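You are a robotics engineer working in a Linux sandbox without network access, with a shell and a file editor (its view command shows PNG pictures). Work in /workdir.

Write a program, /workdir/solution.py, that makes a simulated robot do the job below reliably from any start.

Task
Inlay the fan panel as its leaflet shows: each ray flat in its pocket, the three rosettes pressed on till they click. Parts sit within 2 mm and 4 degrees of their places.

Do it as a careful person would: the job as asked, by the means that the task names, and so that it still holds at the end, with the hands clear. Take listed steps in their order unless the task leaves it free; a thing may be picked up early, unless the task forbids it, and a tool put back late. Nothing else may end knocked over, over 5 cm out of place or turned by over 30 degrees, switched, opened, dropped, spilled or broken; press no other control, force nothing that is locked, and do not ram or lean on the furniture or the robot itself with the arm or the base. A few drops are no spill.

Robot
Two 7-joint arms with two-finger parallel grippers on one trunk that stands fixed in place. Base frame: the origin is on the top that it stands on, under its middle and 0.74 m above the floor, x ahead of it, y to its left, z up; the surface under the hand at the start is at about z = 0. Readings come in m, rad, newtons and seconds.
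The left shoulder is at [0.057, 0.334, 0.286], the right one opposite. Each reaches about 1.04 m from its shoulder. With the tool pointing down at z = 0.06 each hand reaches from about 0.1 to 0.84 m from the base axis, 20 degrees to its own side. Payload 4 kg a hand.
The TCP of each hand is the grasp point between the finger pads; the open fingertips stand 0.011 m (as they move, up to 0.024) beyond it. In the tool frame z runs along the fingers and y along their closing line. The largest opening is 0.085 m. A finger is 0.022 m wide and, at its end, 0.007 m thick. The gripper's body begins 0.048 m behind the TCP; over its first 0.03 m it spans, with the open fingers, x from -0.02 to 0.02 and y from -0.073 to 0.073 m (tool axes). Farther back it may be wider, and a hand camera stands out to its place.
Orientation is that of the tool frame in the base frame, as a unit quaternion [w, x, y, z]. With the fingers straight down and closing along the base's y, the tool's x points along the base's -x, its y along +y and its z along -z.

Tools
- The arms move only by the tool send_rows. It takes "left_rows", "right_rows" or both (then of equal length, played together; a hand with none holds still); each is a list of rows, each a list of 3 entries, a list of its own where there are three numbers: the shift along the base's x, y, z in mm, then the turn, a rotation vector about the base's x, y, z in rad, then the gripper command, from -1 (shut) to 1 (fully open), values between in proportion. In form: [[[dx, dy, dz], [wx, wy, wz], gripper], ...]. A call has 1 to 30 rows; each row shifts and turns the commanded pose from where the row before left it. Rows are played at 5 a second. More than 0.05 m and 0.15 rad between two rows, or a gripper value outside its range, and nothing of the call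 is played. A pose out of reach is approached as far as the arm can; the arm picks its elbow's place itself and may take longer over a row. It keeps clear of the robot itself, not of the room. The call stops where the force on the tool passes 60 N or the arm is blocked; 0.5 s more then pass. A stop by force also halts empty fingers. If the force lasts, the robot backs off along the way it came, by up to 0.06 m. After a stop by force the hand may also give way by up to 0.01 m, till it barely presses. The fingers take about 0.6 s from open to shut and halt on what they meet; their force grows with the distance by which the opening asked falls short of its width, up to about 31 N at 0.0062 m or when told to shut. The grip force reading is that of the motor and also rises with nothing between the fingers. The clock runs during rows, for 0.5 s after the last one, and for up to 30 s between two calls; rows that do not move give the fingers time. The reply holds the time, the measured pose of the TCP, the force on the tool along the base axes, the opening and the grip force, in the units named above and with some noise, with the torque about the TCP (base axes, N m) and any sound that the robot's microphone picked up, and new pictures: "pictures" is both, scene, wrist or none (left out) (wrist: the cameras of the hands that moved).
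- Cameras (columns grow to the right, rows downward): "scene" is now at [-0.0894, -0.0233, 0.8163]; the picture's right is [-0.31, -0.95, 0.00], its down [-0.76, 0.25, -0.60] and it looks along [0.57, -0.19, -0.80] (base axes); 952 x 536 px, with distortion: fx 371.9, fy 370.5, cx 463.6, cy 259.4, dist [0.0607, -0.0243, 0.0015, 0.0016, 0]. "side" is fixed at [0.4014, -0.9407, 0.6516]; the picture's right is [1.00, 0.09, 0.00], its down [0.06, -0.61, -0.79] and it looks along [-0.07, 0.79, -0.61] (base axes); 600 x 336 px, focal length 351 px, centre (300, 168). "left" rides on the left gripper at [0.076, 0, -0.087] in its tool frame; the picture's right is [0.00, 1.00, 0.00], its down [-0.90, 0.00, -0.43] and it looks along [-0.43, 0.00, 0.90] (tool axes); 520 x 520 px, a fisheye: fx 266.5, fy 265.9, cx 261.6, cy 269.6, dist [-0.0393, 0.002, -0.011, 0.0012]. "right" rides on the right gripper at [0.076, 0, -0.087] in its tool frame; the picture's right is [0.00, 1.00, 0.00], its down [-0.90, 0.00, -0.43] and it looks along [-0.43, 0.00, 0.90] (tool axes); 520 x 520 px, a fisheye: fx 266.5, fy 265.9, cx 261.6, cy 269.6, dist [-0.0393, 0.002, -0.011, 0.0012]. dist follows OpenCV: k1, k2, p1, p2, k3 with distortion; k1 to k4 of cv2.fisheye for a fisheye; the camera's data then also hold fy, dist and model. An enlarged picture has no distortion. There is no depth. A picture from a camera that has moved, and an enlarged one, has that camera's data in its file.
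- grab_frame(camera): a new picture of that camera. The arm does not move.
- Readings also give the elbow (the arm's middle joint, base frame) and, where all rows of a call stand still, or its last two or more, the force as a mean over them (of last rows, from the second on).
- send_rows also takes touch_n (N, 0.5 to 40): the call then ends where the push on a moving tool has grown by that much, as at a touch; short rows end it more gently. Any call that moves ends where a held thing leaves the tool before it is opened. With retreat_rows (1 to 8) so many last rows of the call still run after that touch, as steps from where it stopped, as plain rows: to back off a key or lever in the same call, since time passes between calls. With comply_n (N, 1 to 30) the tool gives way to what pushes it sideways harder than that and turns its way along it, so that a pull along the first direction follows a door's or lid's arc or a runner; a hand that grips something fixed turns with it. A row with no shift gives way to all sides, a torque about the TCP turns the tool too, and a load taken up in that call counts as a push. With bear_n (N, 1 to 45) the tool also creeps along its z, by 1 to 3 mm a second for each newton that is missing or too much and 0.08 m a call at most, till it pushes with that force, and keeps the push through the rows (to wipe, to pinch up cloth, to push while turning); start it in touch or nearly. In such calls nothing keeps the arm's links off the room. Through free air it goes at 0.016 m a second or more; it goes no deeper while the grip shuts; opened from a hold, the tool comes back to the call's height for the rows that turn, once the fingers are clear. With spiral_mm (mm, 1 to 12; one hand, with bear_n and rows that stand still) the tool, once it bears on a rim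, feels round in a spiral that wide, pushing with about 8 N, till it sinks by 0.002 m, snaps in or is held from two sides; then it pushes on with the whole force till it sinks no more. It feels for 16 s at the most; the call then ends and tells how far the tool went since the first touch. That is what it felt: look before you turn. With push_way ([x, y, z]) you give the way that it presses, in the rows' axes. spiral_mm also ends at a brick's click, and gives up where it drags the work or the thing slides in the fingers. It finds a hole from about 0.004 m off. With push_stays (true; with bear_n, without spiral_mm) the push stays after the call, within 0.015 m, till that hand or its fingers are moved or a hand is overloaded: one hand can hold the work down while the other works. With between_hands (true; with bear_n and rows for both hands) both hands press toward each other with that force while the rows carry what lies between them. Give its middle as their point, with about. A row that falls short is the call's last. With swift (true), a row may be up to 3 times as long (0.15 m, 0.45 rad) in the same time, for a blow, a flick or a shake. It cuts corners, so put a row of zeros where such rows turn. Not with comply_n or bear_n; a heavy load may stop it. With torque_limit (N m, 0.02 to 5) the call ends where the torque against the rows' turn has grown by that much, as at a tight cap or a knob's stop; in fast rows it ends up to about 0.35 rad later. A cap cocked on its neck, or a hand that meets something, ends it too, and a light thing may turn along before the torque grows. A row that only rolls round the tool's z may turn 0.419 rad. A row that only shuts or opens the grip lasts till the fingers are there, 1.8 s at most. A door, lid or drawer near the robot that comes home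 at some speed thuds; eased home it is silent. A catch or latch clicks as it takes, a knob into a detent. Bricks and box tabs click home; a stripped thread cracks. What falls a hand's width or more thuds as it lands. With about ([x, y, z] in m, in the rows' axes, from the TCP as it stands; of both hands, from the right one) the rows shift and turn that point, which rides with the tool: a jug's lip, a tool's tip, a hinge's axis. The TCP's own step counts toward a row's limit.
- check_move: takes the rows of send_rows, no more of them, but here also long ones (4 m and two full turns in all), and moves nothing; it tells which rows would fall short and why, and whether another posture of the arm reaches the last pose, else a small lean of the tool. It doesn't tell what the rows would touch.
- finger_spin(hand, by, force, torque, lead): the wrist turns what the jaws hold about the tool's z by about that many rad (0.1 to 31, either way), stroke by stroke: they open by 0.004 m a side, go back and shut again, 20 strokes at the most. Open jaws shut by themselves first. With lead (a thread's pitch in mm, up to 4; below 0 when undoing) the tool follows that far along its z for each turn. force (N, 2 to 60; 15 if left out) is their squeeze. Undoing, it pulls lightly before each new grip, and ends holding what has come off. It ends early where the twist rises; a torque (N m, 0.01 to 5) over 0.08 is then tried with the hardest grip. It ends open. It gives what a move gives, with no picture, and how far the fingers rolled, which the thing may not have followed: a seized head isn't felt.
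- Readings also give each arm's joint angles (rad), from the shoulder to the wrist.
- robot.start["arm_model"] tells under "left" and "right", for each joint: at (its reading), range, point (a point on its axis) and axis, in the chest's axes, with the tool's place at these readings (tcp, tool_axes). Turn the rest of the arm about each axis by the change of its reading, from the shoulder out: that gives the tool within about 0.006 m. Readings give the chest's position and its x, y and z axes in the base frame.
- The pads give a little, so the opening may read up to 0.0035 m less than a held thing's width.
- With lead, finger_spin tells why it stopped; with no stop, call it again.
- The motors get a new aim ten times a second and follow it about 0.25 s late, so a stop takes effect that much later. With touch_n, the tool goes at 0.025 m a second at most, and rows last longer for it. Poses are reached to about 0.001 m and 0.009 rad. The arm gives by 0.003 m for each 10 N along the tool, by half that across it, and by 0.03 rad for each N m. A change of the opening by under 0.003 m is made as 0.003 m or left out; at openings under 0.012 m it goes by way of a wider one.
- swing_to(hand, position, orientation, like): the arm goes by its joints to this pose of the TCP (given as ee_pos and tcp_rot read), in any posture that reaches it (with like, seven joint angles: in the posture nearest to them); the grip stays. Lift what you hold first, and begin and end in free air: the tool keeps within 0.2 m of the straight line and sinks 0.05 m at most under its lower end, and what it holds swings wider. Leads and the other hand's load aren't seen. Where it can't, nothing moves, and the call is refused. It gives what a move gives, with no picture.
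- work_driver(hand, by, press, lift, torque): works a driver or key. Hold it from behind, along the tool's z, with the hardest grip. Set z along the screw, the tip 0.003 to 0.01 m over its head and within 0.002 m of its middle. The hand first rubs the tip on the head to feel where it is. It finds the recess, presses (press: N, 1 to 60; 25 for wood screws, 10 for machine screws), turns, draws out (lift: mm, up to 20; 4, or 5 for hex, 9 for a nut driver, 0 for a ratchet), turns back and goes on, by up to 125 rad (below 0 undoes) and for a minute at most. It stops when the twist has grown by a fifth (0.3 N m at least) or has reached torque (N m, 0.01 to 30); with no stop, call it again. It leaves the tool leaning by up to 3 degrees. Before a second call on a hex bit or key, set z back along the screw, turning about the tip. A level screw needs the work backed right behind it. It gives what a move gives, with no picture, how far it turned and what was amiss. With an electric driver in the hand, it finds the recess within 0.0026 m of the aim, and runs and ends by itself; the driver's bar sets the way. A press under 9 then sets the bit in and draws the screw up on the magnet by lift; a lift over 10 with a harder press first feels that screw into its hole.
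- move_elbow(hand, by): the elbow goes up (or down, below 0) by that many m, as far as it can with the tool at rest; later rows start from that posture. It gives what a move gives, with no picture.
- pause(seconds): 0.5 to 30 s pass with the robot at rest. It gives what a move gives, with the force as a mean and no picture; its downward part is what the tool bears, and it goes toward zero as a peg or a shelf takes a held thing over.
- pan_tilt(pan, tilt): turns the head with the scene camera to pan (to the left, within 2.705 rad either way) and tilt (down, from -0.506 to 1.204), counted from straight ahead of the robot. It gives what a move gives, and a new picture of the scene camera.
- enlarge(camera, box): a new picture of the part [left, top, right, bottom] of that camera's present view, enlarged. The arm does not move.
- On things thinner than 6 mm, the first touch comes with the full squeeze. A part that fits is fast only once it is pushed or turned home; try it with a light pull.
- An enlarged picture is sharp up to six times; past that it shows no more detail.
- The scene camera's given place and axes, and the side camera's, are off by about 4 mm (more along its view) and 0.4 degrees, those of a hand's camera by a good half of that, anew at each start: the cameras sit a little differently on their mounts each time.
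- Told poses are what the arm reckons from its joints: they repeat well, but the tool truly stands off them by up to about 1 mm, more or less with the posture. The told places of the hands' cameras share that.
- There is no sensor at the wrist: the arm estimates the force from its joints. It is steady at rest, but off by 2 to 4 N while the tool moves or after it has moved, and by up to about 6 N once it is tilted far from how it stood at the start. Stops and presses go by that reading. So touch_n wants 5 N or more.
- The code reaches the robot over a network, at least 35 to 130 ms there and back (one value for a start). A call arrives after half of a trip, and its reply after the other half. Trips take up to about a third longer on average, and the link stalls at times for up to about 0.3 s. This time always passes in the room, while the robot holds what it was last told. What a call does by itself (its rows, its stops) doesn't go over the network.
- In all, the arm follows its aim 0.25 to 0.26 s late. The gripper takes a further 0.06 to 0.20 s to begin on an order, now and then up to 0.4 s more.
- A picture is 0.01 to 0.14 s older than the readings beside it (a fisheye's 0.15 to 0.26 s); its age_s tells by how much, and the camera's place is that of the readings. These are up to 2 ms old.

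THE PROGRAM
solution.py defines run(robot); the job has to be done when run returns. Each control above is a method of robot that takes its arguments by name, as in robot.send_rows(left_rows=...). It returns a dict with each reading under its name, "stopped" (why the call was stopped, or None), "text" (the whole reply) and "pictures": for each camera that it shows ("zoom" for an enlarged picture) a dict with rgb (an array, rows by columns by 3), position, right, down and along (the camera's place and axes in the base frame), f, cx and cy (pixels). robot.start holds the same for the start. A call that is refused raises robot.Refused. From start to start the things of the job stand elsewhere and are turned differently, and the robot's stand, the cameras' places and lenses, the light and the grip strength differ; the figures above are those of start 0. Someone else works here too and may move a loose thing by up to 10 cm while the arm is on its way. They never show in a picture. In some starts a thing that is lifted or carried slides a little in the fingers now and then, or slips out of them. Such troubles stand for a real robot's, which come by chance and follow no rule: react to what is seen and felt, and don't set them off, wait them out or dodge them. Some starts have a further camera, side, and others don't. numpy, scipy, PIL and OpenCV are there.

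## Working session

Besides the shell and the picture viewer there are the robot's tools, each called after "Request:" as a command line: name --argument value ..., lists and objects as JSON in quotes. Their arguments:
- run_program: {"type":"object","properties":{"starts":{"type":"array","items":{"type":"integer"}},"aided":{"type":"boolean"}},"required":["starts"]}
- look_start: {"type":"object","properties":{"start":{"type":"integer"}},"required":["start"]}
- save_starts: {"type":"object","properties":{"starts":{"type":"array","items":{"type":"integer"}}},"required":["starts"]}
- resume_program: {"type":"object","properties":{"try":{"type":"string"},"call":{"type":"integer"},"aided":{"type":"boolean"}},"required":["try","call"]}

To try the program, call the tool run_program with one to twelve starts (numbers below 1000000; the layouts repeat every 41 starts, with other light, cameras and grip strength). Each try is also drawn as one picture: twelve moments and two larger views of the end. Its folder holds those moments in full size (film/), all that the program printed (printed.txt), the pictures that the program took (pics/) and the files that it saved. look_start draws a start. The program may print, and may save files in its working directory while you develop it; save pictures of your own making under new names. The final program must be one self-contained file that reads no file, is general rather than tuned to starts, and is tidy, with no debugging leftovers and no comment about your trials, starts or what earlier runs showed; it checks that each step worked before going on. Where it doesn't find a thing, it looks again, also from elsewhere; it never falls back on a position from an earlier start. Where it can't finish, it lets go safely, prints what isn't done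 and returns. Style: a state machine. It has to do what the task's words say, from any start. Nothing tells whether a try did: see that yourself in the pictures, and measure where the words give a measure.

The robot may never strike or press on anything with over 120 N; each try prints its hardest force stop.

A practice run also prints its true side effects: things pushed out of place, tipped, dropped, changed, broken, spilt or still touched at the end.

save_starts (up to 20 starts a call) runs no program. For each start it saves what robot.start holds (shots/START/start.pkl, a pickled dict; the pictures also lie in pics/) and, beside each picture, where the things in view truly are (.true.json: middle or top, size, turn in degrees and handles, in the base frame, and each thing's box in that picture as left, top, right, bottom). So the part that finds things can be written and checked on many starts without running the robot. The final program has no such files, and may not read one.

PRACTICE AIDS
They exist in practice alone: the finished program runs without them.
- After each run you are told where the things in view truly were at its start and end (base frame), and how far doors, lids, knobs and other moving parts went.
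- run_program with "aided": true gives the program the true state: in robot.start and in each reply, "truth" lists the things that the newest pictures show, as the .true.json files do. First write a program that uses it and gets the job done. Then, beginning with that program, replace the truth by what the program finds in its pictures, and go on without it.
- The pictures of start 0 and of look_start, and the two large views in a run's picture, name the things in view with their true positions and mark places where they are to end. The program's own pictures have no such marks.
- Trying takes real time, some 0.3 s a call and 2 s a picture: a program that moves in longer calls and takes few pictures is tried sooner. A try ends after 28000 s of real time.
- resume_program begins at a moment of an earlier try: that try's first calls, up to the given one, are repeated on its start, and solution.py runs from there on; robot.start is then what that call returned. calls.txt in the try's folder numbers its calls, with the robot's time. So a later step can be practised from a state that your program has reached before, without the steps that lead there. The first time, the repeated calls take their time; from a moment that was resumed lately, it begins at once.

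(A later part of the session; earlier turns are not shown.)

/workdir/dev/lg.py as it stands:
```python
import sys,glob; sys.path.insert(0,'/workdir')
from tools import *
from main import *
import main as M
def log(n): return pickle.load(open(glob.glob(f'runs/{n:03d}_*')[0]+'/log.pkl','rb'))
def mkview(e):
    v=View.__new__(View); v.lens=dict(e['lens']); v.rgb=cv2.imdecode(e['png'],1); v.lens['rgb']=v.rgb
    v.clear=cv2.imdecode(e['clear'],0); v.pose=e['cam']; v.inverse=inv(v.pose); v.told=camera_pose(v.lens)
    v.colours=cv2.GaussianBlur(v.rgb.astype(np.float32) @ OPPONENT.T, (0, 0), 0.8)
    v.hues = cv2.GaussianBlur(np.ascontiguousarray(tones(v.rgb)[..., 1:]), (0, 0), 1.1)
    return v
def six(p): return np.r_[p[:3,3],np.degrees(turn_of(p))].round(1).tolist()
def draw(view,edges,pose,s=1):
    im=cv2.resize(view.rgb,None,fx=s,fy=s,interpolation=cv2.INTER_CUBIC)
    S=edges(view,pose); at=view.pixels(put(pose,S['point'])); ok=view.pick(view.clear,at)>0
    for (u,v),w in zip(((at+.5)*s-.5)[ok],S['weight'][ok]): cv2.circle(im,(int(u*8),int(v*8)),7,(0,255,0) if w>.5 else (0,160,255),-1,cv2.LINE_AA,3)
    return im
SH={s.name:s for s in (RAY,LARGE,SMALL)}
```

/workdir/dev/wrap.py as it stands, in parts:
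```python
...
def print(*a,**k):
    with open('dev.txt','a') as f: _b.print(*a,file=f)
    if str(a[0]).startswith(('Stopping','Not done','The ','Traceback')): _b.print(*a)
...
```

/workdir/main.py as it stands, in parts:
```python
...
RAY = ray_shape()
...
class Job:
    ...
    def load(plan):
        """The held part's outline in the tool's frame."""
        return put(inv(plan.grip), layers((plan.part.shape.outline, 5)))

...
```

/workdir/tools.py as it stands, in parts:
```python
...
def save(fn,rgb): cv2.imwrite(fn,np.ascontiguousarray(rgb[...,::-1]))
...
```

```bash
cd /workdir; head -50 runs/011_start1/dev.txt | cut -c1-260; echo; grep -n -A28 "approach .*pocket 9" runs/011_start3/dev.txt | head -70 | cut -c1-260; echo; sed -n 12,70p runs/011_start4/dev.txt | cut -c1-260
```

```text
[0] find_panel 
    #0 find panel [228.9, -157.8, -3.4, -0.2, -0.2, -84.2]
[0] calibrate_cameras 
    #1 panel sup 0.95 [228.0, -156.8, -3.7, 0.1, 0.1, -84.2]
    #2 panel sup 0.98 [226.8, -155.9, -4.2, -0.2, -0.3, -84.2]
    #3 panel sup 0.97 [229.1, -153.6, -3.6, 0.2, -0.1, -84.1]
    calib [ 2.13  1.88 -3.27  0.05 -0.08  0.07] [228.8, -155.4, 0.0, 0.0, 0.0, -84.3] 0.91
    #4 panel sup 0.95 [227.7, -156.5, 5.0, -0.3, -0.3, -84.4]
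    #5 panel sup 0.98 [229.3, -156.6, 4.7, 0.1, -0.1, -84.5]
    #6 panel sup 0.94 [231.1, -154.5, 4.3, 0.3, -0.2, -84.5]
    calib [-0.49 -1.09  4.91 -0.13  0.21 -0.04] [229.2, -155.2, 0.0, 0.0, 0.0, -84.3] 0.52
[28] survey leaflet [ 474.535 -154.165    0.   ]
    #7 parts [('wr', 425, 141, 0.92), ('wr', 305, 141, 0.98), ('lr', 245, 140, 0.99), ('cr', 184, 140, 0.99), ('ws', 296, 261, 0.97), ('ws', 223, 251, 0.96)]
    #8 parts [('wr', 306, 141, 0.8), ('wr', 425, 141, 0.98), ('lr', 365, 140, 0.99), ('lr', 248, 140, 0.71), ('ws', 295, 261, 0.95), ('ws', 223, 250, 0.92)]
    #9 parts [('lr', 394, -482, 0.78), ('lr', 195, -432, 0.78), ('cr', 265, -433, 0.99), ('cl', 270, -609, 0.99)]
    #10 parts [('wr', 476, -520, 0.95), ('lr', 394, -483, 0.99), ('cr', 265, -433, 0.8), ('cl', 268, -610, 1.0)]
[50] choose 
[53] approach left walnut ray in pocket 1 cost 2 from [305. 141.   8.] lean 2
    #11 ray sup 0.88 moved [-0.1, -1.8, 1.7, -12.9, -2.1, 0.1] at [303.5 140.7   9.9] yaw -89.5 tilt 10.9 w 38.3
      tone walnut [-0.46  0.01 -0.29]
    #12 ray sup 0.92 moved [-0.7, 1.4, -1.9, 10.3, 1.2, -0.5] at [304.4 141.3   7.8] yaw -90.1 tilt 0.6 w 38.3
      tone walnut [-0.43 -0.01 -0.33]
    #13 ray sup 0.91 moved [0.0, 1.2, 1.1, 9.9, -0.8, -0.1] at [305.7 141.3   8.9] yaw -90.2 tilt 9.3 w 38.3
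      tone walnut [-0.43  0.   -0.34]
    #14 ray sup 0.93 moved [-0.1, -1.3, -1.2, -10.6, 0.7, 0.4] at [304.6 141.4   7.5] yaw -89.8 tilt 1.3 w 38.3
      tone walnut [-0.7   0.01 -0.3 ]
[61] choose 
[65] approach left walnut ray in pocket 1 cost 2 from [305. 141.   8.] lean 1
    #15 ray sup 0.95 moved [0.1, 1.1, 1.6, 10.0, -0.7, -0.3] at [305.8 141.4   9. ] yaw -90.2 tilt 8.8 w 38.3
      tone walnut [-0.49 -0.   -0.32]
    #16 ray sup 0.93 moved [0.0, -1.3, -1.4, -10.2, 0.5, 0.3] at [304.7 141.3   7.5] yaw -89.8 tilt 1.5 w 38.3
      tone walnut [-0.58  0.02 -0.32]
    #17 ray sup 0.93 moved [0.0, 1.4, 1.3, 10.6, -0.5, -0.4] at [306.1 141.3   8.7] yaw -90.2 tilt 9.2 w 38.3
      tone walnut [-0.46  0.01 -0.33]
    #18 ray sup 0.94 moved [-0.6, -1.1, -0.9, -10.1, 1.0, 0.5] at [305.1 141.9   7.7] yaw -89.7 tilt 1.0 w 38.3
      tone walnut [-0.61  0.02 -0.3 ]
[74] choose 
[78] approach left walnut ray in pocket 1 cost 2 from [305. 142.   8.] lean 1
    #19 ray sup 0.93 moved [0.7, 0.3, 1.4, 9.6, -1.1, -0.4] at [305.5 141.2   9.1] yaw -90.2 tilt 8.7 w 38.3
      tone walnut [-0.48  0.   -0.31]
    #20 ray sup 0.96 moved [-0.5, -1.9, -1.9, -10.1, 0.8, 0.3] at [303.9 141.7   6.9] yaw -89.8 tilt 1.4 w 38.3
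      tone walnut [-0.58 -0.01 -0.32]
    #21 ray sup 0.95 moved [0.9, 1.6, 1.5, 9.9, -0.7, -0.3] at [305.5 140.8   8.4] yaw -90.2 tilt 8.5 w 38.3
      tone walnut [-0.43  0.   -0.33]
    #22 ray sup 0.96 moved [-0.5, -1.3, -0.6, -9.9, 0.6, 0.4] at [304.4 141.3   7.7] yaw -89.8 tilt 1.4 w 38.3
      tone walnut [-0.52  0.   -0.29]
[86] choose 
[90] approach left walnut ray in pocket 1 cost 2 from [304. 141.   8.] lean 1
    #23 ray sup 0.94 moved [0.3, 1.4, 1.4, 10.3, -0.7, -0.4] at [305.8 141.    9. ] yaw -90.2 tilt 8.9 w 38.3
      tone walnut [-0.43  0.01 -0.32]


left_tcp_rot: [-0.002, -0.239, 0.971, -0.002]
left_wrist_force: [1.3, 0.1, -0.7]
left_wrist_torque: [0.0, 0.23, 0.03]
left_grip_width: 0.0853
left_gripper_force: 0.1
left_joint angles: [1.573, 1.271, 2.229, 1.895, -1.019, 2.053, -3.061]
left_elbow: [0.07
      move False [   8.  -107.2   65.3] [ -0.3  -0.  -64. ] ('to', array([306., 180., 170.]), [1.573, 1.271, 2.229, 1.895, -1.019, 2.053, -3.061])
    #5 panel sup 0.97 [248.9, 55.7, -3.3, -0.1, -0.3, -87.6]
    send l {} -> None [314.6  74.2 234.8] F [-0.1  0.2 -1.9] {}
t: 22.5
left_ee_pos: [0.3146, 0.0742, 0.2348]
left_tcp_rot: [-0.001, -0.239, 0.971, -0.001]
left_wrist_force: [-0.1, 0.2, -1.9]
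left_wrist_torque: [-0.04, 0.07, 0.11]
left_grip_width: 0.0853
left_gripper_force: 0.1
left_joint angles: [1.571, 1.269, 2.227, 1.899, -1.019, 2.049, -3.058]
left_elbow: [0
      move False [18.  13.6 -5.2] [  -0.2   -0.2 -150. ] ('to', array([297.,  61., 240.]), [1.571, 1.269, 2.227, 1.899, -1.019, 2.049, -3.058])
    #6 panel sup 0.99 [248.6, 55.4, -2.8, -0.1, -0.2, -87.7]
    calib [ 1.14 -0.54 -3.4  -0.02  0.27  0.04] [245.9, 57.0, 0.0, 0.0, 0.0, -87.5] 0.4
[22] survey leaflet [467.975  46.675   0.   ]
    #7 parts [('wr', 423, 341, 0.89), ('wr', 303, 341, 0.98), ('wr', 303, 340, 0.98), ('lr', 243, 340, 0.99), ('cr', 183, 340, 0.93), ('ws', 293, 461, 0.99), ('ws', 179, 448, 0.98)]
    #8 parts [('wr', 304, 340, 0.9), ('wr', 423, 340, 0.96), ('lr', 363, 339, 0.99), ('lr', 245, 339, 0.74), ('ws', 293, 460, 0.97)]
    #9 parts [('wr', 334, -233, 0.95), ('lr', 447, -279, 0.83), ('lr', 193, -232, 1.0), ('cr', 264, -232, 0.99), ('cl', 318, -403, 0.99)]
    #10 parts [('wr', 334, -234, 0.89), ('wr', 334, -234, 0.88), ('lr', 445, -279, 0.99), ('cr', 263, -233, 0.84), ('cl', 317, -404, 1.0)]
[42] choose 
[45] approach right walnut ray in pocket 9 cost 3 from [ 334. -233.    8.] lean 1
    #11 ray sup 0.84 moved [-0.3, -0.9, 0.4, 1.1, -2.0, 0.3] at [ 334.6 -233.1    8. ] yaw 90.2 tilt 1.6 w 38.4
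      tone walnut [-0.8   0.06 -0.28]
[48] grasp 
    send r {'touch_n': 8} -> None [ 334.2 -216.5   45.1] F [0.7 2.1 0. ] {}
    #12 ray sup 0.79 moved [0.5, -1.1, -0.2, -0.6, -0.5, -0.2] at [ 334.4 -233.6    8.4] yaw 89.9 tilt 1.8 w 19.0
[53] carry 
    #13 ray sup 0.86 moved [0.3, -0.0, 0.2, 0.4, 1.9, 0.1] at [258.3 155.8  62.2] yaw 83.1 tilt 1.7 w 19.0
[58] align 
    #14 panel sup 0.95 [247.8, 57.3, 0.0, 0.0, 0.0, -87.4]
    #15 ray sup 0.90 moved [0.1, -0.2, 0.3, -0.7, -0.1, 0.0] at [261.3 156.8  31.8] yaw 82.1 tilt 0.7 w 19.0
    #16 panel sup 0.99 [247.6, 57.5, -0.0, -0.0, 0.0, -87.4]
[59] lay_in 
      move True [ 1.1  0.5 -0.5] [-0.1 -0.2  0. ] 
      move True [0.1 0.  0.5] [0.4 0.4 0.1] 
    send r {'touch_n': 12} -> stopped in row 5 (right hand): the force on the tool changed by as much as was asked; the commanded pose now l [262.3 172.3  62.4] F [0.9 0.9 0.7] {}
      move False [ 0.3 -0.1  6.1] [0.5 0.1 0.1] ('to', array([262., 172.,  56.]), [1.456, 0.831, 0.492, 1.52, -0.501, 0.895, 0.658])
[63] retry 
[65] carry 
    #17 ray sup 0.82 moved [-0.2, 0.6, 0.4, 2.0, 0.7, -0.0] at [258.2 155.2  62. ] yaw 82.6 tilt 2.2 w 19.0
[66] align 
    #18 panel sup 0.95 [247.6, 57.4, -0.0, -0.0, 0.0, -87.4]
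    #19 ray sup 0.91 moved [0.1, -0.1, 0.3, -0.6, -0.2, 0.0] at [261.  156.1  30.8] yaw 82.6 tilt 0.5 w 19.0
    #20 panel sup 0.99 [247.8, 57.4, 0.0, 0.0, 0.0, -87.4]
[68] lay_in 
      move True [ 1.2  0.5 -0.2] [ 0.2 -0.  -0.1] 
      move True [ 0.1  0.6 -0.1] [ 0.2 -0.  -0.1] 
      move True [ 0.3 -0.5 -0.2] [-0.3 -0.   0.1] 
    send r {'touch_n': 12} -> None [261.2 172.3  62.6] F [-0.5 -2.9  9.7] {}
      move False [-0.1 -0.1  7. ] [-0.1  0.1  0.3] ('to', array([261., 172.,  56.]), [1.478, 0.827, 0.504, 1.531, -0.485, 0.878, 0.637])
[73] retry 
```

```bash
cd /workdir; grep -v "^left_\|^right_\|^t:\|^chest\|^head" runs/011_start4/dev.txt | sed -n '1,12p;50,140p' | cut -c1-230; echo; grep -v "^left_\|^right_\|^t:\|^chest\|^head" runs/011_start3/dev.txt | sed -n '10,110p'| cut -c1-230
```

```text
[0] find_panel 
    #0 find panel [248.2, 55.8, -5.9, -0.1, -0.3, -87.9]
[0] calibrate_cameras 
    #1 panel sup 0.98 [247.6, 55.2, -5.3, -0.4, -0.1, -87.9]
    #2 panel sup 0.99 [245.5, 56.0, -6.1, -0.3, -0.2, -87.9]
    #3 panel sup 0.96 [244.7, 59.8, -5.9, 0.2, -0.2, -87.8]
    calib [ 0.88  1.19 -5.87  0.09  0.27 -0.31] [246.6, 57.5, 0.0, 0.0, 0.0, -87.5] 0.69
    #4 panel sup 0.98 [248.6, 55.2, -2.7, -0.2, -0.3, -87.6]
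    send l {} -> None [314.3  72.9 235.3] F [ 1.3  0.1 -0.7] {}
      move False [   8.  -107.2   65.3] [ -0.3  -0.  -64. ] ('to', array([306., 180., 170.]), [1.573, 1.271, 2.229, 1.895, -1.019, 2.053, -3.061])
    #5 panel sup 0.97 [248.9, 55.7, -3.3, -0.1, -0.3, -87.6]
    send l {} -> None [314.6  74.2 234.8] F [-0.1  0.2 -1.9] {}
    send r {'touch_n': 12} -> None [261.2 172.3  62.6] F [-0.5 -2.9  9.7] {}
      move False [-0.1 -0.1  7. ] [-0.1  0.1  0.3] ('to', array([261., 172.,  56.]), [1.478, 0.827, 0.504, 1.531, -0.485, 0.878, 0.637])
[73] retry 
      move False [-0.8  0.3 -6.3] [ 0.2 -0.1 -0.2] ('to', array([261., 172.,  98.]), [1.489, 0.78, 0.517, 1.513, -0.452, 0.932, 0.609])
[74] carry 
    #21 ray sup 0.79 moved [-0.2, 0.2, -0.5, 0.8, 0.1, -0.0] at [259.2 155.4  61.5] yaw 82.6 tilt 0.9 w 19.0
[75] align 
    #22 panel sup 0.95 [247.8, 57.4, -0.0, -0.0, 0.0, -87.4]
    #23 ray sup 0.90 moved [0.2, -0.1, 0.4, -0.5, -0.2, 0.0] at [260.8 155.8  31.5] yaw 82.5 tilt 0.5 w 19.0
    #24 panel sup 0.99 [248.1, 57.4, 0.0, 0.0, 0.0, -87.4]
[77] lay_in 
      move True [0.9 0.4 0.2] [ 0.3 -0.5 -0.1] 
      move True [ 0.4  0.8 -0.5] [-0.3  0.4  0. ] 
      move True [ 0.5 -0.3  0.5] [ 0.4 -0.1  0.1] 
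    send r {'touch_n': 12} -> stopped in row 5 (right hand): the force on the tool changed by as much as was asked; the commanded pose now l [261.8 172.3  62.6] F [-1.  -0.1  1.9] {}
      move False [ 0.4 -0.   6.9] [0.2 0.  0.1] ('to', array([261., 172.,  56.]), [1.482, 0.826, 0.504, 1.536, -0.482, 0.869, 0.634])
[82] retry 
[84] carry 
    #25 ray sup 0.83 moved [-0.2, 0.1, -0.3, 0.6, 0.3, 0.0] at [259.8 155.8  61.9] yaw 82.7 tilt 0.7 w 19.0
[85] align 
    #26 panel sup 0.95 [247.7, 57.4, 0.0, -0.0, 0.0, -87.4]
    #27 ray sup 0.89 moved [0.2, -0.2, 0.4, -0.8, -0.3, 0.0] at [260.3 155.4  31.6] yaw 82.8 tilt 0.9 w 19.0
    #28 panel sup 0.99 [247.9, 57.2, 0.0, 0.0, 0.0, -87.4]
[87] lay_in 
      move True [1.4 0.5 0.4] [ 0.2 -0.2 -0.3] 
      move True [ 0.2  0.6 -0.9] [0.2 0.1 0.1] 
      move True [-0.2 -0.3  0.6] [0.2 0.1 0.1] 
    send r {'touch_n': 12} -> stopped in row 5 (right hand): the force on the tool changed by as much as was asked; the commanded pose now l [261.2 172.6  62.7] F [-0.6  1.4 -0.7] {}
      move False [-0.3  0.3  7. ] [-0.  -0.1  0.2] ('to', array([261., 172.,  56.]), [1.478, 0.826, 0.497, 1.532, -0.476, 0.871, 0.63])
[92] retry 
[93] carry 
    #29 ray sup 0.79 moved [-0.1, 0.2, -0.4, 0.8, 0.2, -0.0] at [258.8 156.1  62. ] yaw 82.7 tilt 0.9 w 19.0
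[94] align 
    #30 panel sup 0.95 [247.5, 57.4, -0.0, -0.0, 0.0, -87.4]
    #31 ray sup 0.91 moved [0.2, -0.3, 0.6, -1.2, -0.3, 0.1] at [260.4 155.7  31.8] yaw 82.4 tilt 1.1 w 19.0
    #32 panel sup 0.99 [247.9, 57.5, 0.0, 0.0, 0.0, -87.4]
[96] lay_in 
      move True [ 1.2  1.1 -0.3] [-0.  -0.2 -0.1] 
      move True [ 1.  -0.9  0.4] [-0.   0.3  0.4] 
      move True [-0.4  0.3 -0.8] [-0.  -0.2 -0.1] 
    send r {'touch_n': 12} -> stopped in row 4 (right hand): the force on the tool changed by as much as was asked; the commanded pose now l [261.  172.8  62.4] F [ 0.9 -0.2  0. ] {}
      move False [-0.3  0.5  7. ] [ 0.1  0.2 -0.1] ('to', array([261., 172.,  55.]), [1.473, 0.827, 0.499, 1.529, -0.485, 0.878, 0.632])
[101] retry 
[102] carry 
    #33 ray sup 0.84 moved [-0.2, 0.3, -0.6, 1.6, 0.3, -0.1] at [258.4 156.2  62.2] yaw 82.4 tilt 1.7 w 19.0
[104] align 
    #34 panel sup 0.95 [247.8, 57.5, 0.0, 0.0, 0.0, -87.4]
    #35 ray sup 0.88 moved [0.1, -0.1, 0.2, -0.7, -0.1, -0.0] at [261.2 155.9  30.6] yaw 82.8 tilt 0.8 w 19.0
    #36 panel sup 0.99 [247.7, 57.5, 0.0, 0.0, 0.0, -87.4]
[106] lay_in 
      move True [1.  0.8 0.2] [-0.   0.  -0.1] 
      move True [ 0.2 -0.2 -0. ] [-0.   0.  -0.1] 
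    send r {'touch_n': 12} -> stopped in row 5 (right hand): the force on the tool changed by as much as was asked; the commanded pose now l [261.7 172.3  62.6] F [1.  1.1 0.1] {}
      move False [ 0.6 -0.   6.7] [-0.1  0.5 -0.1] ('to', array([261., 172.,  56.]), [1.478, 0.824, 0.497, 1.538, -0.476, 0.866, 0.625])
[110] retry 
[111] carry 
    #37 ray sup 0.82 moved [-0.1, 0.2, -0.2, 0.8, 0.1, 0.0] at [258.5 155.5  62.3] yaw 82.5 tilt 1.2 w 19.0
[112] align 
    #38 panel sup 0.97 [247.8, 57.4, -0.0, -0.0, 0.0, -87.4]
    #39 ray sup 0.91 moved [0.2, -0.2, 0.4, -1.1, -0.2, 0.1] at [260.8 156.   31. ] yaw 82.5 tilt 1.3 w 19.0
    #40 panel sup 0.99 [247.9, 57.3, 0.0, 0.0, 0.0, -87.4]
[114] lay_in 
      move True [ 1.7  0.8 -0. ] [ 0.2 -0.1  0.1] 
      move True [-1.   0.3 -0.1] [ 0.3 -0.2  0.1] 
      move True [ 0.4 -0.6 -0.3] [-0.2  0.3  0.1] 
    send r {'touch_n': 12} -> stopped in row 5 (right hand): the force on the tool changed by as much as was asked; the commanded pose now l [261.9 171.9  62.5] F [0.9 0.3 1. ] {}
      move False [ 0.5 -0.4  6.9] [0.  0.2 0.1] ('to', array([261., 172.,  56.]), [1.464, 0.82, 0.475, 1.536, -0.454, 0.86, 0.611])
[119] retry 
Stopping: the walnut ray in pocket 9 won't go home
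    send r {'touch_n': 6} -> stopped in row 3 (right hand): the force on the tool changed by as much as was asked; the commanded pose now l [262.  171.9  62.4] F [1.  0.1 0.6] {}
      move False [ 0.1  0.  26.2] [-0. -0.  0.] ('to', array([262., 172.,  36.]), [1.463, 0.819, 0.471, 1.536, -0.452, 0.859, 0.609])
Not done: walnut ray in pocket 1, lime ray in pocket 2, cherry ray in pocket 3, lime ray in pocket 4, walnut ray in pocket 5, lime ray in pocket 6, cherry ray in pocket 7, lime ray in pocket 8, walnut ray in pocket 9, large rosett
PANEL [247.8, 57.4, -0.0, -0.0, 0.0, -87.4]

    #4 panel sup 0.97 [198.0, 3.1, -0.5, -0.0, -0.1, -88.3]
    send l {} -> None [280.1  75.7 244.6] F [-1.3  1.7  1.7] {}
      move False [ 23.1 -50.9  74.6] [  0.2   0.  -64. ] ('to', array([257., 127., 170.]), [1.665, 1.25, 2.279, 1.944, -0.944, 2.046, -3.065])
    #5 panel sup 0.98 [197.8, 4.2, -1.4, 0.2, 0.1, -88.3]
    send l {} -> None [279.4  76.3 244.7] F [-1.1  1.1  1.7] {}
      move False [32.1 69.3  4.7] [ 3.000e-01  1.000e-01 -1.501e+02] ('to', array([247.,   7., 240.]), [1.665, 1.248, 2.281, 1.948, -0.942, 2.044, -3.063])
    #6 panel sup 0.98 [197.8, 3.9, -1.3, 0.2, 0.1, -88.3]
    calib [ 0.4  -2.24 -2.16  0.12 -0.   -0.1 ] [194.7, 2.2, 0.0, 0.0, 0.0, -88.2] 0.94
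[22] survey leaflet [486.94  24.74   0.  ]
    #7 parts [('wr', 470, 349, 0.91), ('wr', 302, 291, 0.99), ('lr', 379, 311, 0.76), ('lr', 242, 290, 0.99), ('cr', 181, 290, 1.0), ('cr', 182, 290, 0.86), ('ws', 274, 419, 0.98), ('ws', 201, 411, 0.96)]
    #8 parts [('wr', 471, 349, 0.92), ('wr', 303, 289, 0.88), ('lr', 378, 310, 0.99), ('lr', 243, 289, 0.73), ('ws', 274, 418, 0.94), ('ws', 202, 409, 1.0)]
    #9 parts [('wr', 350, -422, 0.92), ('lr', 193, -282, 1.0), ('lr', 493, -312, 0.83), ('cr', 264, -282, 0.99), ('cl', 204, -438, 1.0)]
    #10 parts [('wr', 352, -422, 0.99), ('wr', 352, -422, 0.99), ('lr', 495, -310, 0.98), ('cr', 265, -281, 0.85), ('cl', 205, -437, 1.0)]
[40] choose 
[40] approach right walnut ray in pocket 1 cost 2 from [ 352. -422.    8.] lean 2
    #11 ray sup 0.98 moved [0.7, 0.6, 0.2, -3.0, -1.0, 0.1] at [ 351.5 -423.     8.3] yaw -139.1 tilt 1.0 w 38.5
      tone walnut [-0.67  0.02 -0.27]
[46] grasp 
    send r {'touch_n': 8} -> None [ 338.7 -435.2   45.9] F [-0.7  1.5  0.7] {}
    #12 ray sup 0.96 moved [-0.6, 1.7, -0.3, 2.3, 0.8, 0.4] at [ 351.9 -423.8    8.7] yaw -138.7 tilt 1.5 w 19.6
[50] carry 
    #13 ray sup 0.83 moved [-0.1, 0.1, 0.6, 0.1, 0.6, -0.0] at [215.6 -95.2  62.2] yaw -78.3 tilt 1.1 w 19.6
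[54] align 
    #14 panel sup 0.94 [198.0, 4.6, -0.2, -0.0, 0.1, -88.4]
    #15 ray sup 0.99 moved [0.0, -0.1, -1.1, -0.2, -1.2, 0.1] at [218.3 -93.6  29.4] yaw -78.2 tilt 1.3 w 19.6
    #16 panel sup 0.91 [198.0, 4.7, -0.2, -0.0, 0.1, -88.5]
[56] lay_in 
      move True [1.5 0.3 0.7] [-0.2  0.2 -0.3] 
      move True [-0.8 -0.3 -0.6] [-0.3 -0.3  0.3] 
      move True [0.3 0.6 0.7] [ 0.4  0.1 -0.3] 
    send r {'touch_n': 12} -> None [ 222.1 -110.9   57.2] F [0.2 1.2 1.9] {}
      move True [0.7 0.5 0.4] [-0.1 -0.3  0.2] 
      move True [-0.1  0.1  0.1] [-0.  -0.  -0.1] 
[64] check 
    #17 panel sup 0.96 [198.0, 4.8, -0.1, -0.0, 0.1, -88.5]
    #18 ray miss 0.43
      tone walnut [-0.45  0.04 -0.3 ]
[65] choose 
[69] approach right walnut ray in pocket 5 cost 19 from [302. 291.   9.] lean 11
    #19 ray sup 0.96 moved [1.0, 2.8, -1.9, -3.9, -1.1, 0.0] at [304.8 289.6   7.1] yaw -90.1 tilt 1.1 w 38.1
      tone walnut [-0.51  0.02 -0.28]
[80] grasp 
    send r {'touch_n': 8} -> None [305.8 267.5  45.5] F [ 1.2 -0.2  0.4] {}
    #20 ray sup 1.00 moved [-1.7, 0.8, -0.3, -0.1, -0.8, 1.1] at [305.4 290.9   7.2] yaw -89.2 tilt 1.6 w 19.6
[84] carry 
    #21 ray sup 0.99 moved [0.4, 0.3, 1.2, 1.5, 2.0, -0.1] at [298.4   6.7  62.9] yaw 1.7 tilt 2.4 w 19.6
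[89] align 
    #22 panel sup 0.95 [197.5, 4.8, -0.3, -0.1, -0.0, -88.4]
    #23 ray sup 0.90 moved [-0.2, 0.1, 0.7, 0.2, 0.7, -0.1] at [296.6   8.   31.2] yaw 1.5 tilt 0.7 w 19.6
    #24 panel sup 0.89 [197.3, 4.7, -0.3, -0.1, 0.0, -88.4]
[90] lay_in 
      move True [0.6 0.5 0.4] [-0.2  0.2  0. ] 
      move True [-0.2 -0.1  0.4] [-0.2  0.1  0. ] 
    send r {'touch_n': 12} -> None [319.5   8.   56.9] F [0.7 1.7 2.4] {}
      move True [0.  0.2 0.8] [ 0.5 -0.3 -0. ] 
      move True [-0.6  0.6 -0.4] [ 0.  0. -0.] 
[98] check 
    #25 panel sup 0.93 [197.2, 4.9, -0.3, -0.1, -0.0, -88.4]
    #26 ray miss 0.84
      tone walnut [-0.44  0.04 -0.29]
[98] choose 
[103] survey leaflet [486.94  24.74   0.  ]
    #27 parts [('lr', 194, -281, 1.0), ('lr', 492, -312, 0.83), ('cr', 265, -282, 0.99), ('cl', 204, -438, 1.0)]
    #28 parts [('lr', 495, -311, 0.99), ('cr', 265, -282, 0.85), ('cl', 204, -438, 1.0)]
    #29 parts [('lr', 379, 310, 0.75), ('lr', 241, 289, 0.98), ('cr', 181, 289, 1.0), ('wr', 470, 349, 0.88), ('ws', 273, 418, 0.99), ('ws', 200, 410, 0.95)]
    #30 parts [('lr', 378, 310, 0.99), ('wr', 472, 349, 0.9), ('ws', 274, 418, 0.96), ('ws', 202, 409, 1.0)]
[118] choose 
[122] survey leaflet [486.94  24.74   0.  ]
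    #31 parts [('lr', 194, -285, 0.91), ('cr', 264, -283, 0.99), ('cr', 264, -281, 0.97), ('wr', 297, 7, 0.99), ('wr', 219, -93, 0.89)]
    #32 parts [('cr', 265, -282, 0.85), ('wr', 299, 6, 0.89)]
    #33 parts [('lr', 494, -310, 0.82)]
    #34 parts [('lr', 195, -286, 0.81), ('lr', 490, -311, 0.75), ('cr', 263, -280, 0.94), ('cl', 203, -438, 1.0)]
    #35 parts [('lr', 194, -281, 0.99), ('lr', 495, -309, 0.84), ('cr', 265, -281, 0.98), ('cr', 265, -281, 0.94), ('wr', 296, 6, 0.87), ('wr', 216, -94, 0.93), ('cl', 204, -438, 0.99)]
    #36 parts [('lr', 376, 310, 0.85), ('lr', 242, 289, 0.71), ('cr', 182, 289, 0.84), ('wr', 218, -90, 0.73), ('wr', 294, 6, 0.98)]
    #37 parts [('lr', 377, 314, 0.95), ('lr', 245, 283, 0.8), ('wr', 472, 348, 0.85), ('wr', 296, 9, 0.89), ('ws', 273, 418, 0.9)]
    #38 parts [('lr', 377, 309, 0.94), ('wr', 471, 350, 0.92), ('wr', 471, 350, 0.93), ('ws', 273, 418, 0.94)]
    #39 parts [('lr', 241, 289, 0.94), ('cr', 180, 289, 0.95), ('wr', 469, 351, 0.88), ('ws', 273, 417, 0.99), ('ws', 200, 409, 0.97)]
    #40 parts [('lr', 376, 310, 0.78), ('lr', 241, 291, 0.93), ('cr', 181, 290, 0.98), ('wr', 293, 11, 0.93), ('wr', 469, 348, 0.89), ('ws', 273, 418, 0.91), ('ws', 201, 410, 0.88)]
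[159] choose 
[163] survey leaflet [486.94  24.74   0.  ]
    #41 parts [('lr', 492, -310, 0.73), ('wr', 219, -93, 0.87), ('wr', 297, 8, 0.97)]
    #42 parts [('lr', 195, -281, 0.74), ('cr', 264, -282, 0.92), ('wr', 220, -91, 0.86), ('wr', 299, 6, 0.94)]
    #43 parts [('lr', 494, -311, 0.87), ('cr', 267, -280, 0.9), ('cl', 203, -438, 0.99)]
    #44 parts [('lr', 491, -311, 0.78), ('lr', 196, -291, 0.72), ('cr', 264, -280, 0.99), ('cl', 204, -437, 1.0)]
    #45 parts [('lr', 194, -282, 0.99), ('lr', 492, -309, 0.9), ('cr', 265, -281, 0.99), ('cr', 265, -281, 0.99), ('wr', 218, -94, 0.98), ('cl', 204, -438, 0.99)]
    send l {} -> None [350.6 241.5 261.7] F [-1.4 -0.5  1.5] {}
      move False [ 17.  165.5  21.7] [-0.1 -0.2 -4.3] ('to', array([334.,  76., 240.]), [1.124, 1.208, 2.358, 1.993, -0.841, 2.047, -3.061])
    #46 parts [('lr', 379, 308, 1.0), ('lr', 242, 284, 0.87), ('cr', 182, 285, 0.9), ('wr', 294, 7, 0.84), ('wr', 470, 344, 0.95), ('ws', 202, 405, 0.94), ('ws', 274, 413, 0.95)]
    send l {} -> None [352.5 241.1 260.9] F [-0.3 -0.1  2.4] {}
      move False [-121.1   95.1   20.9] [-0.3 -0.2 -4.3] ('to', array([474., 146., 240.]), [1.121, 1.208, 2.353, 1.99, -0.846, 2.049, -3.063])
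    #47 parts [('lr', 380, 310, 1.0), ('lr', 243, 286, 0.75), ('cr', 183, 286, 0.92), ('wr', 295, 9, 0.85), ('wr', 471, 345, 0.97), ('ws', 202, 407, 0.93), ('ws', 275, 414, 0.93)]
    #48 parts [('lr', 379, 307, 0.84), ('wr', 473, 346, 0.99), ('wr', 473, 346, 0.99), ('ws', 203, 406, 0.97), ('ws', 275, 414, 0.86)]
    #49 parts [('lr', 379, 306, 0.83), ('lr', 243, 284, 0.86), ('cr', 183, 286, 0.82), ('wr', 471, 346, 0.92), ('ws', 274, 414, 0.99), ('ws', 202, 406, 0.91)]
    #50 parts [('lr', 379, 311, 0.78), ('lr', 243, 287, 0.99), ('cr', 182, 286, 0.98), ('ws', 274, 414, 0.97), ('ws', 202, 405, 0.95)]
[200] choose 
[205] survey leaflet [486.94  24.74   0.  ]
    #51 parts [('lr', 493, -309, 0.71), ('lr', 195, -280, 0.8), ('wr', 222, -88, 0.8), ('wr', 298, 9, 0.98)]
    #52 parts [('cr', 264, -282, 0.98), ('wr', 301, 6, 0.92)]
    #53 parts [('lr', 494, -311, 0.79), ('cr', 264, -281, 0.91)]
    #54 parts [('lr', 197, -284, 0.73), ('cr', 265, -281, 0.95), ('cl', 204, -437, 1.0)]
    #55 parts [('lr', 194, -282, 0.76), ('lr', 495, -309, 0.86), ('cr', 264, -282, 0.99), ('wr', 220, -94, 0.95), ('cl', 204, -438, 1.0)]
```

```bash
cd /workdir; cat > dev/x.py <<'E'
from lg import *
def lg(p): return pickle.load(open(p+'/log.pkl','rb'))
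A=lg('runs/011_start1'); B=lg('runs/011_start4')
ims=[draw(mkview(L[n]),RAY.edges,L[n]['pose'],2)[:,260:780] for L,n in((A,11),(A,12),(B,13),(B,15))]
save('v.png',np.hstack(ims))
E
python3 dev/x.py
```

```text
(no output)
```

View /workdir/v.png

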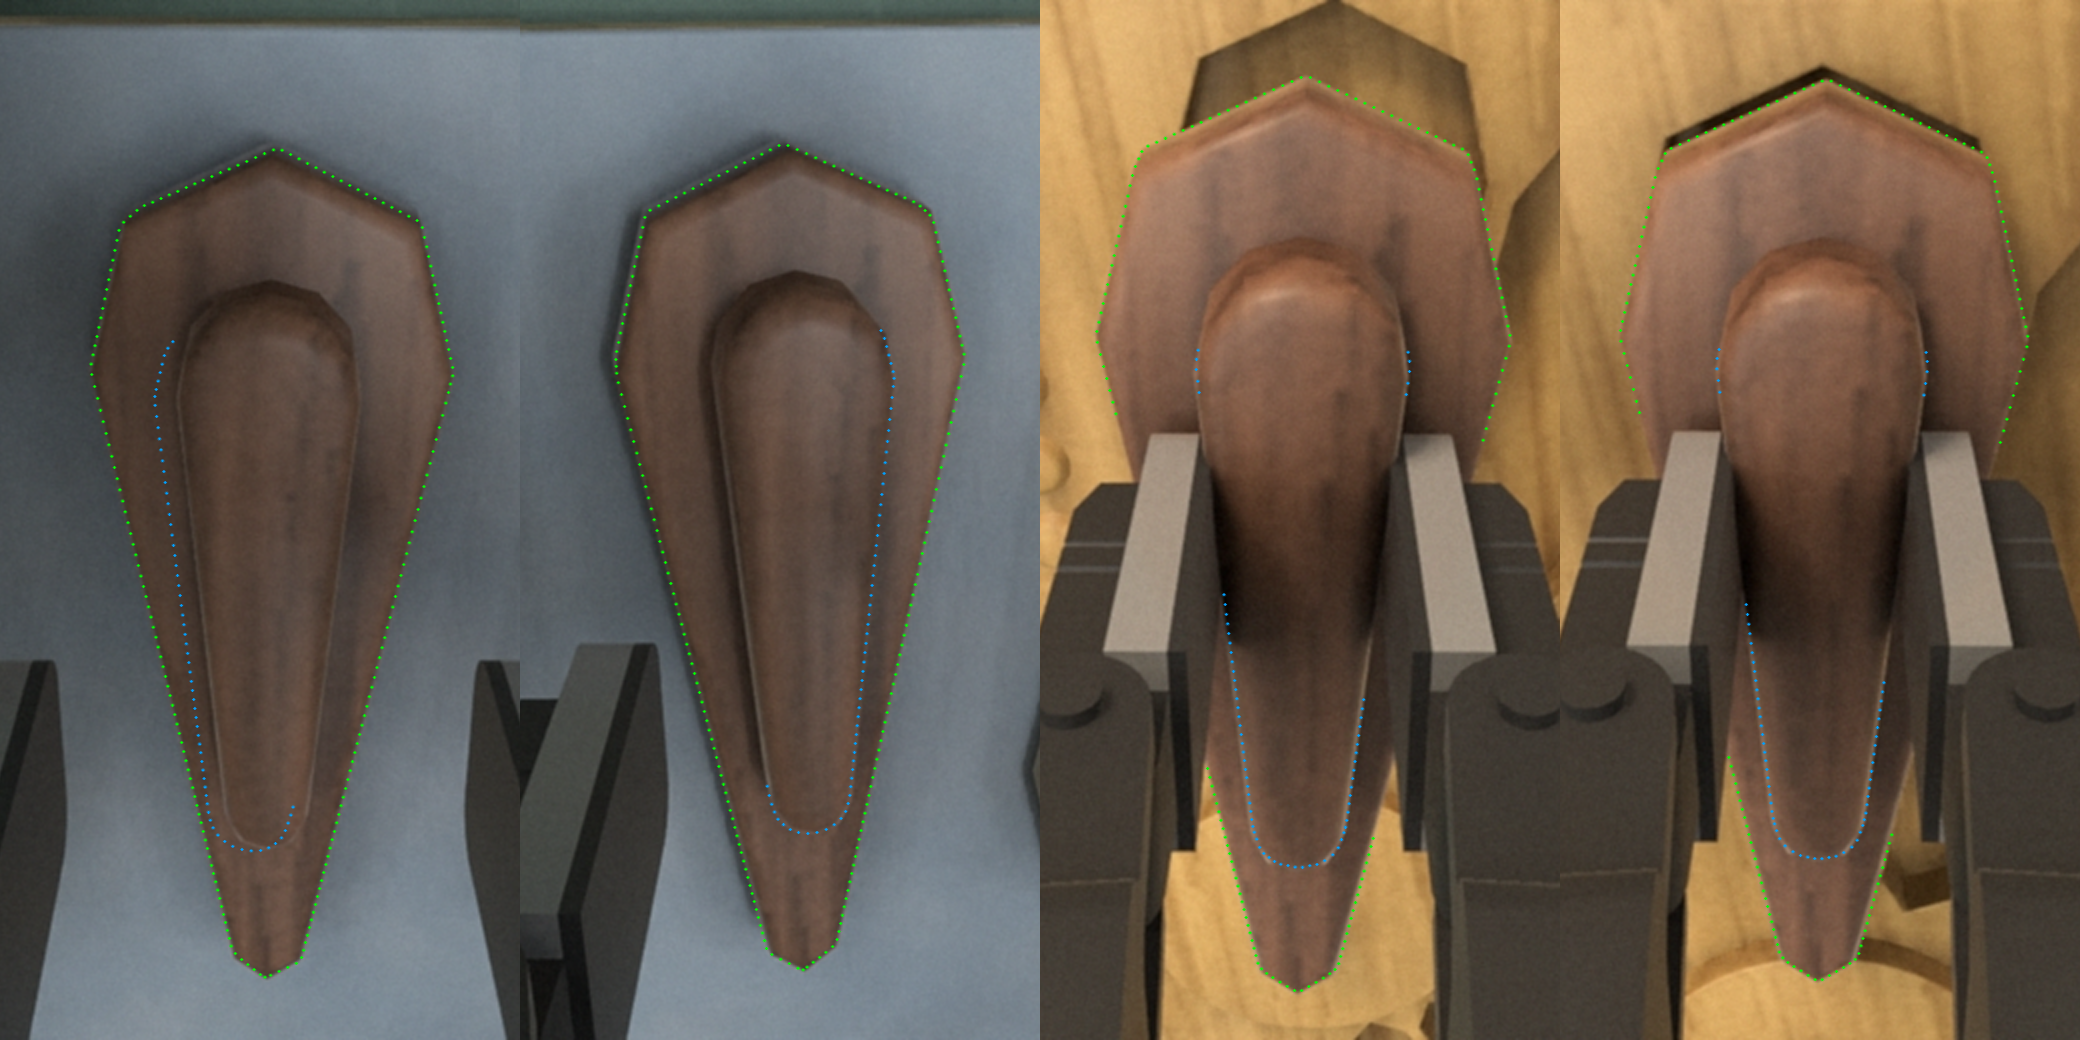

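```bash
cd /workdir; cat >> dev/lg.py <<'E'
def lg(p): return pickle.load(open('runs/'+p+'/log.pkl','rb'))
E
cat > dev/x.py <<'E'
from lg import *
B=lg('011_start4')
ims=[draw(mkview(B[n]),panel_edges,B[m]['pose'],2) for n,m in((15,14),(16,16))]
save('v.png',np.hstack(ims))
for n in (11,12,13,15,19,23):
    e=B[n]; print(n,six(e['pose']),[ (t['centre'],t['yaw'],t.get('tilt')) for t in (e['hand']['truth'] or []) if t['name']=='walnut ray' and norm(np.array(t['centre'][:2])*1000-e['pose'][:2,3])<20])
E
python3 dev/x.py; grep -c retry runs/011_start2/dev.txt; grep -B3 retry runs/011_start2/dev.txt | cut -c1-200; grep -m3 -A25 "send l {}" runs/011_start4/dev.txt | head -30; cat runs/011_start4/calls.txt | sed -n 10,20p
```

```text
11 [334.6, -233.1, 8.0, 1.7, -0.5, 90.2] [([0.335, -0.233, 0.021], 90.0, 0)]
12 [334.4, -233.6, 8.4, 1.5, -1.3, 89.9] [([0.335, -0.233, 0.021], 90.0, 0)]
13 [258.3, 155.8, 62.2, -0.8, 1.7, 83.0] [([0.259, 0.156, 0.074], 83.0, 1)]
15 [261.3, 156.8, 31.8, -0.6, -0.5, 82.1] [([0.261, 0.157, 0.044], 82.0, 1)]
19 [261.0, 156.1, 30.8, -0.3, -0.5, 82.6] [([0.261, 0.156, 0.042], 82.0, 0)]
23 [260.8, 155.8, 31.5, -0.5, -0.1, 82.5] [([0.261, 0.156, 0.043], 82.0, 1)]
2
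      move True [ 0.6 -0.2  0.8] [0.  0.4 0. ] 
    send l {'touch_n': 12} -> None [ 269.7 -261.9   61.3] F [-0.6  5.4  8.6] {}
      move True [-0.   0.6  4.6] [0.  0.2 0. ] 
[92] retry 
--
      move True [ 0.9  0.1 -0.4] [-0.1  0.1 -0.2] 
    send l {'touch_n': 12} -> stopped in row 5 (left hand): the force on the tool changed by as much as was asked; the commanded pose now li [ 270.3 -263.4   63.5] F [ 0.   0.  -0.4] {}
      move False [0.1 0.3 6.4] [-0.2 -0.2 -0.2] ('to', array([ 270., -264.,   57.]), [1.321, 1.018, 0.22, 1.004, -0.195, 1.178, 0.349])
[102] retry 
    send l {} -> None [314.3  72.9 235.3] F [ 1.3  0.1 -0.7] {}
t: 21.4
left_ee_pos: [0.3143, 0.0729, 0.2353]
left_tcp_rot: [-0.002, -0.239, 0.971, -0.002]
left_wrist_force: [1.3, 0.1, -0.7]
left_wrist_torque: [0.0, 0.23, 0.03]
left_grip_width: 0.0853
left_gripper_force: 0.1
left_joint angles: [1.573, 1.271, 2.229, 1.895, -1.019, 2.053, -3.061]
left_elbow: [0.07
      move False [   8.  -107.2   65.3] [ -0.3  -0.  -64. ] ('to', array([306., 180., 170.]), [1.573, 1.271, 2.229, 1.895, -1.019, 2.053, -3.061])
    #5 panel sup 0.97 [248.9, 55.7, -3.3, -0.1, -0.3, -87.6]
    send l {} -> None [314.6  74.2 234.8] F [-0.1  0.2 -1.9] {}
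t: 22.5
left_ee_pos: [0.3146, 0.0742, 0.2348]
left_tcp_rot: [-0.001, -0.239, 0.971, -0.001]
left_wrist_force: [-0.1, 0.2, -1.9]
left_wrist_torque: [-0.04, 0.07, 0.11]
left_grip_width: 0.0853
left_gripper_force: 0.1
left_joint angles: [1.571, 1.269, 2.227, 1.899, -1.019, 2.049, -3.058]
left_elbow: [0
      move False [18.  13.6 -5.2] [  -0.2   -0.2 -150. ] ('to', array([297.,  61., 240.]), [1.571, 1.269, 2.227, 1.899, -1.019, 2.049, -3.058])
    #6 panel sup 0.99 [248.6, 55.4, -2.8, -0.1, -0.2, -87.7]
    calib [ 1.14 -0.54 -3.4  -0.02  0.27  0.04] [245.9, 57.0, 0.0, 0.0, 0.0, -87.5] 0.4
[22] survey leaflet [467.975  46.675   0.   ]
    #7 parts [('wr', 423, 341, 0.89), ('wr', 303, 341, 0.98), ('wr', 303, 340, 0.98), ('lr', 243, 340, 0.99), ('cr', 183, 340, 0.93), ('ws', 293, 461, 0.99), ('ws', 179, 448, 0.98)]
    #8 parts [('wr', 304, 340, 0.9), ('wr', 423, 340, 0.96), ('lr', 363, 339, 0.99), ('lr', 245, 339, 0.74), ('ws', 293, 460, 0.97)]
    #9 parts [('wr', 334, -233, 0.95), ('lr', 447, -279, 0.83), ('lr', 193, -232, 1.0), ('cr', 264, -232, 0.99), ('cl', 318, -403, 0.99)]
    #10 parts [('wr', 334, -234, 0.89), ('wr', 334, -234, 0.88), ('lr', 445, -279, 0.99), ('cr', 263, -233, 0.84), ('cl', 317, -404, 1.0)]
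10 20.4 s send_rows
11 20.5 s grab_frame
12 21.4 s send_rows
13 21.5 s grab_frame
14 22.5 s send_rows
15 22.6 s grab_frame
16 24.0 s send_rows
17 26.7 s send_rows
18 26.8 s grab_frame
19 29.6 s send_rows
20 29.7 s grab_frame
```

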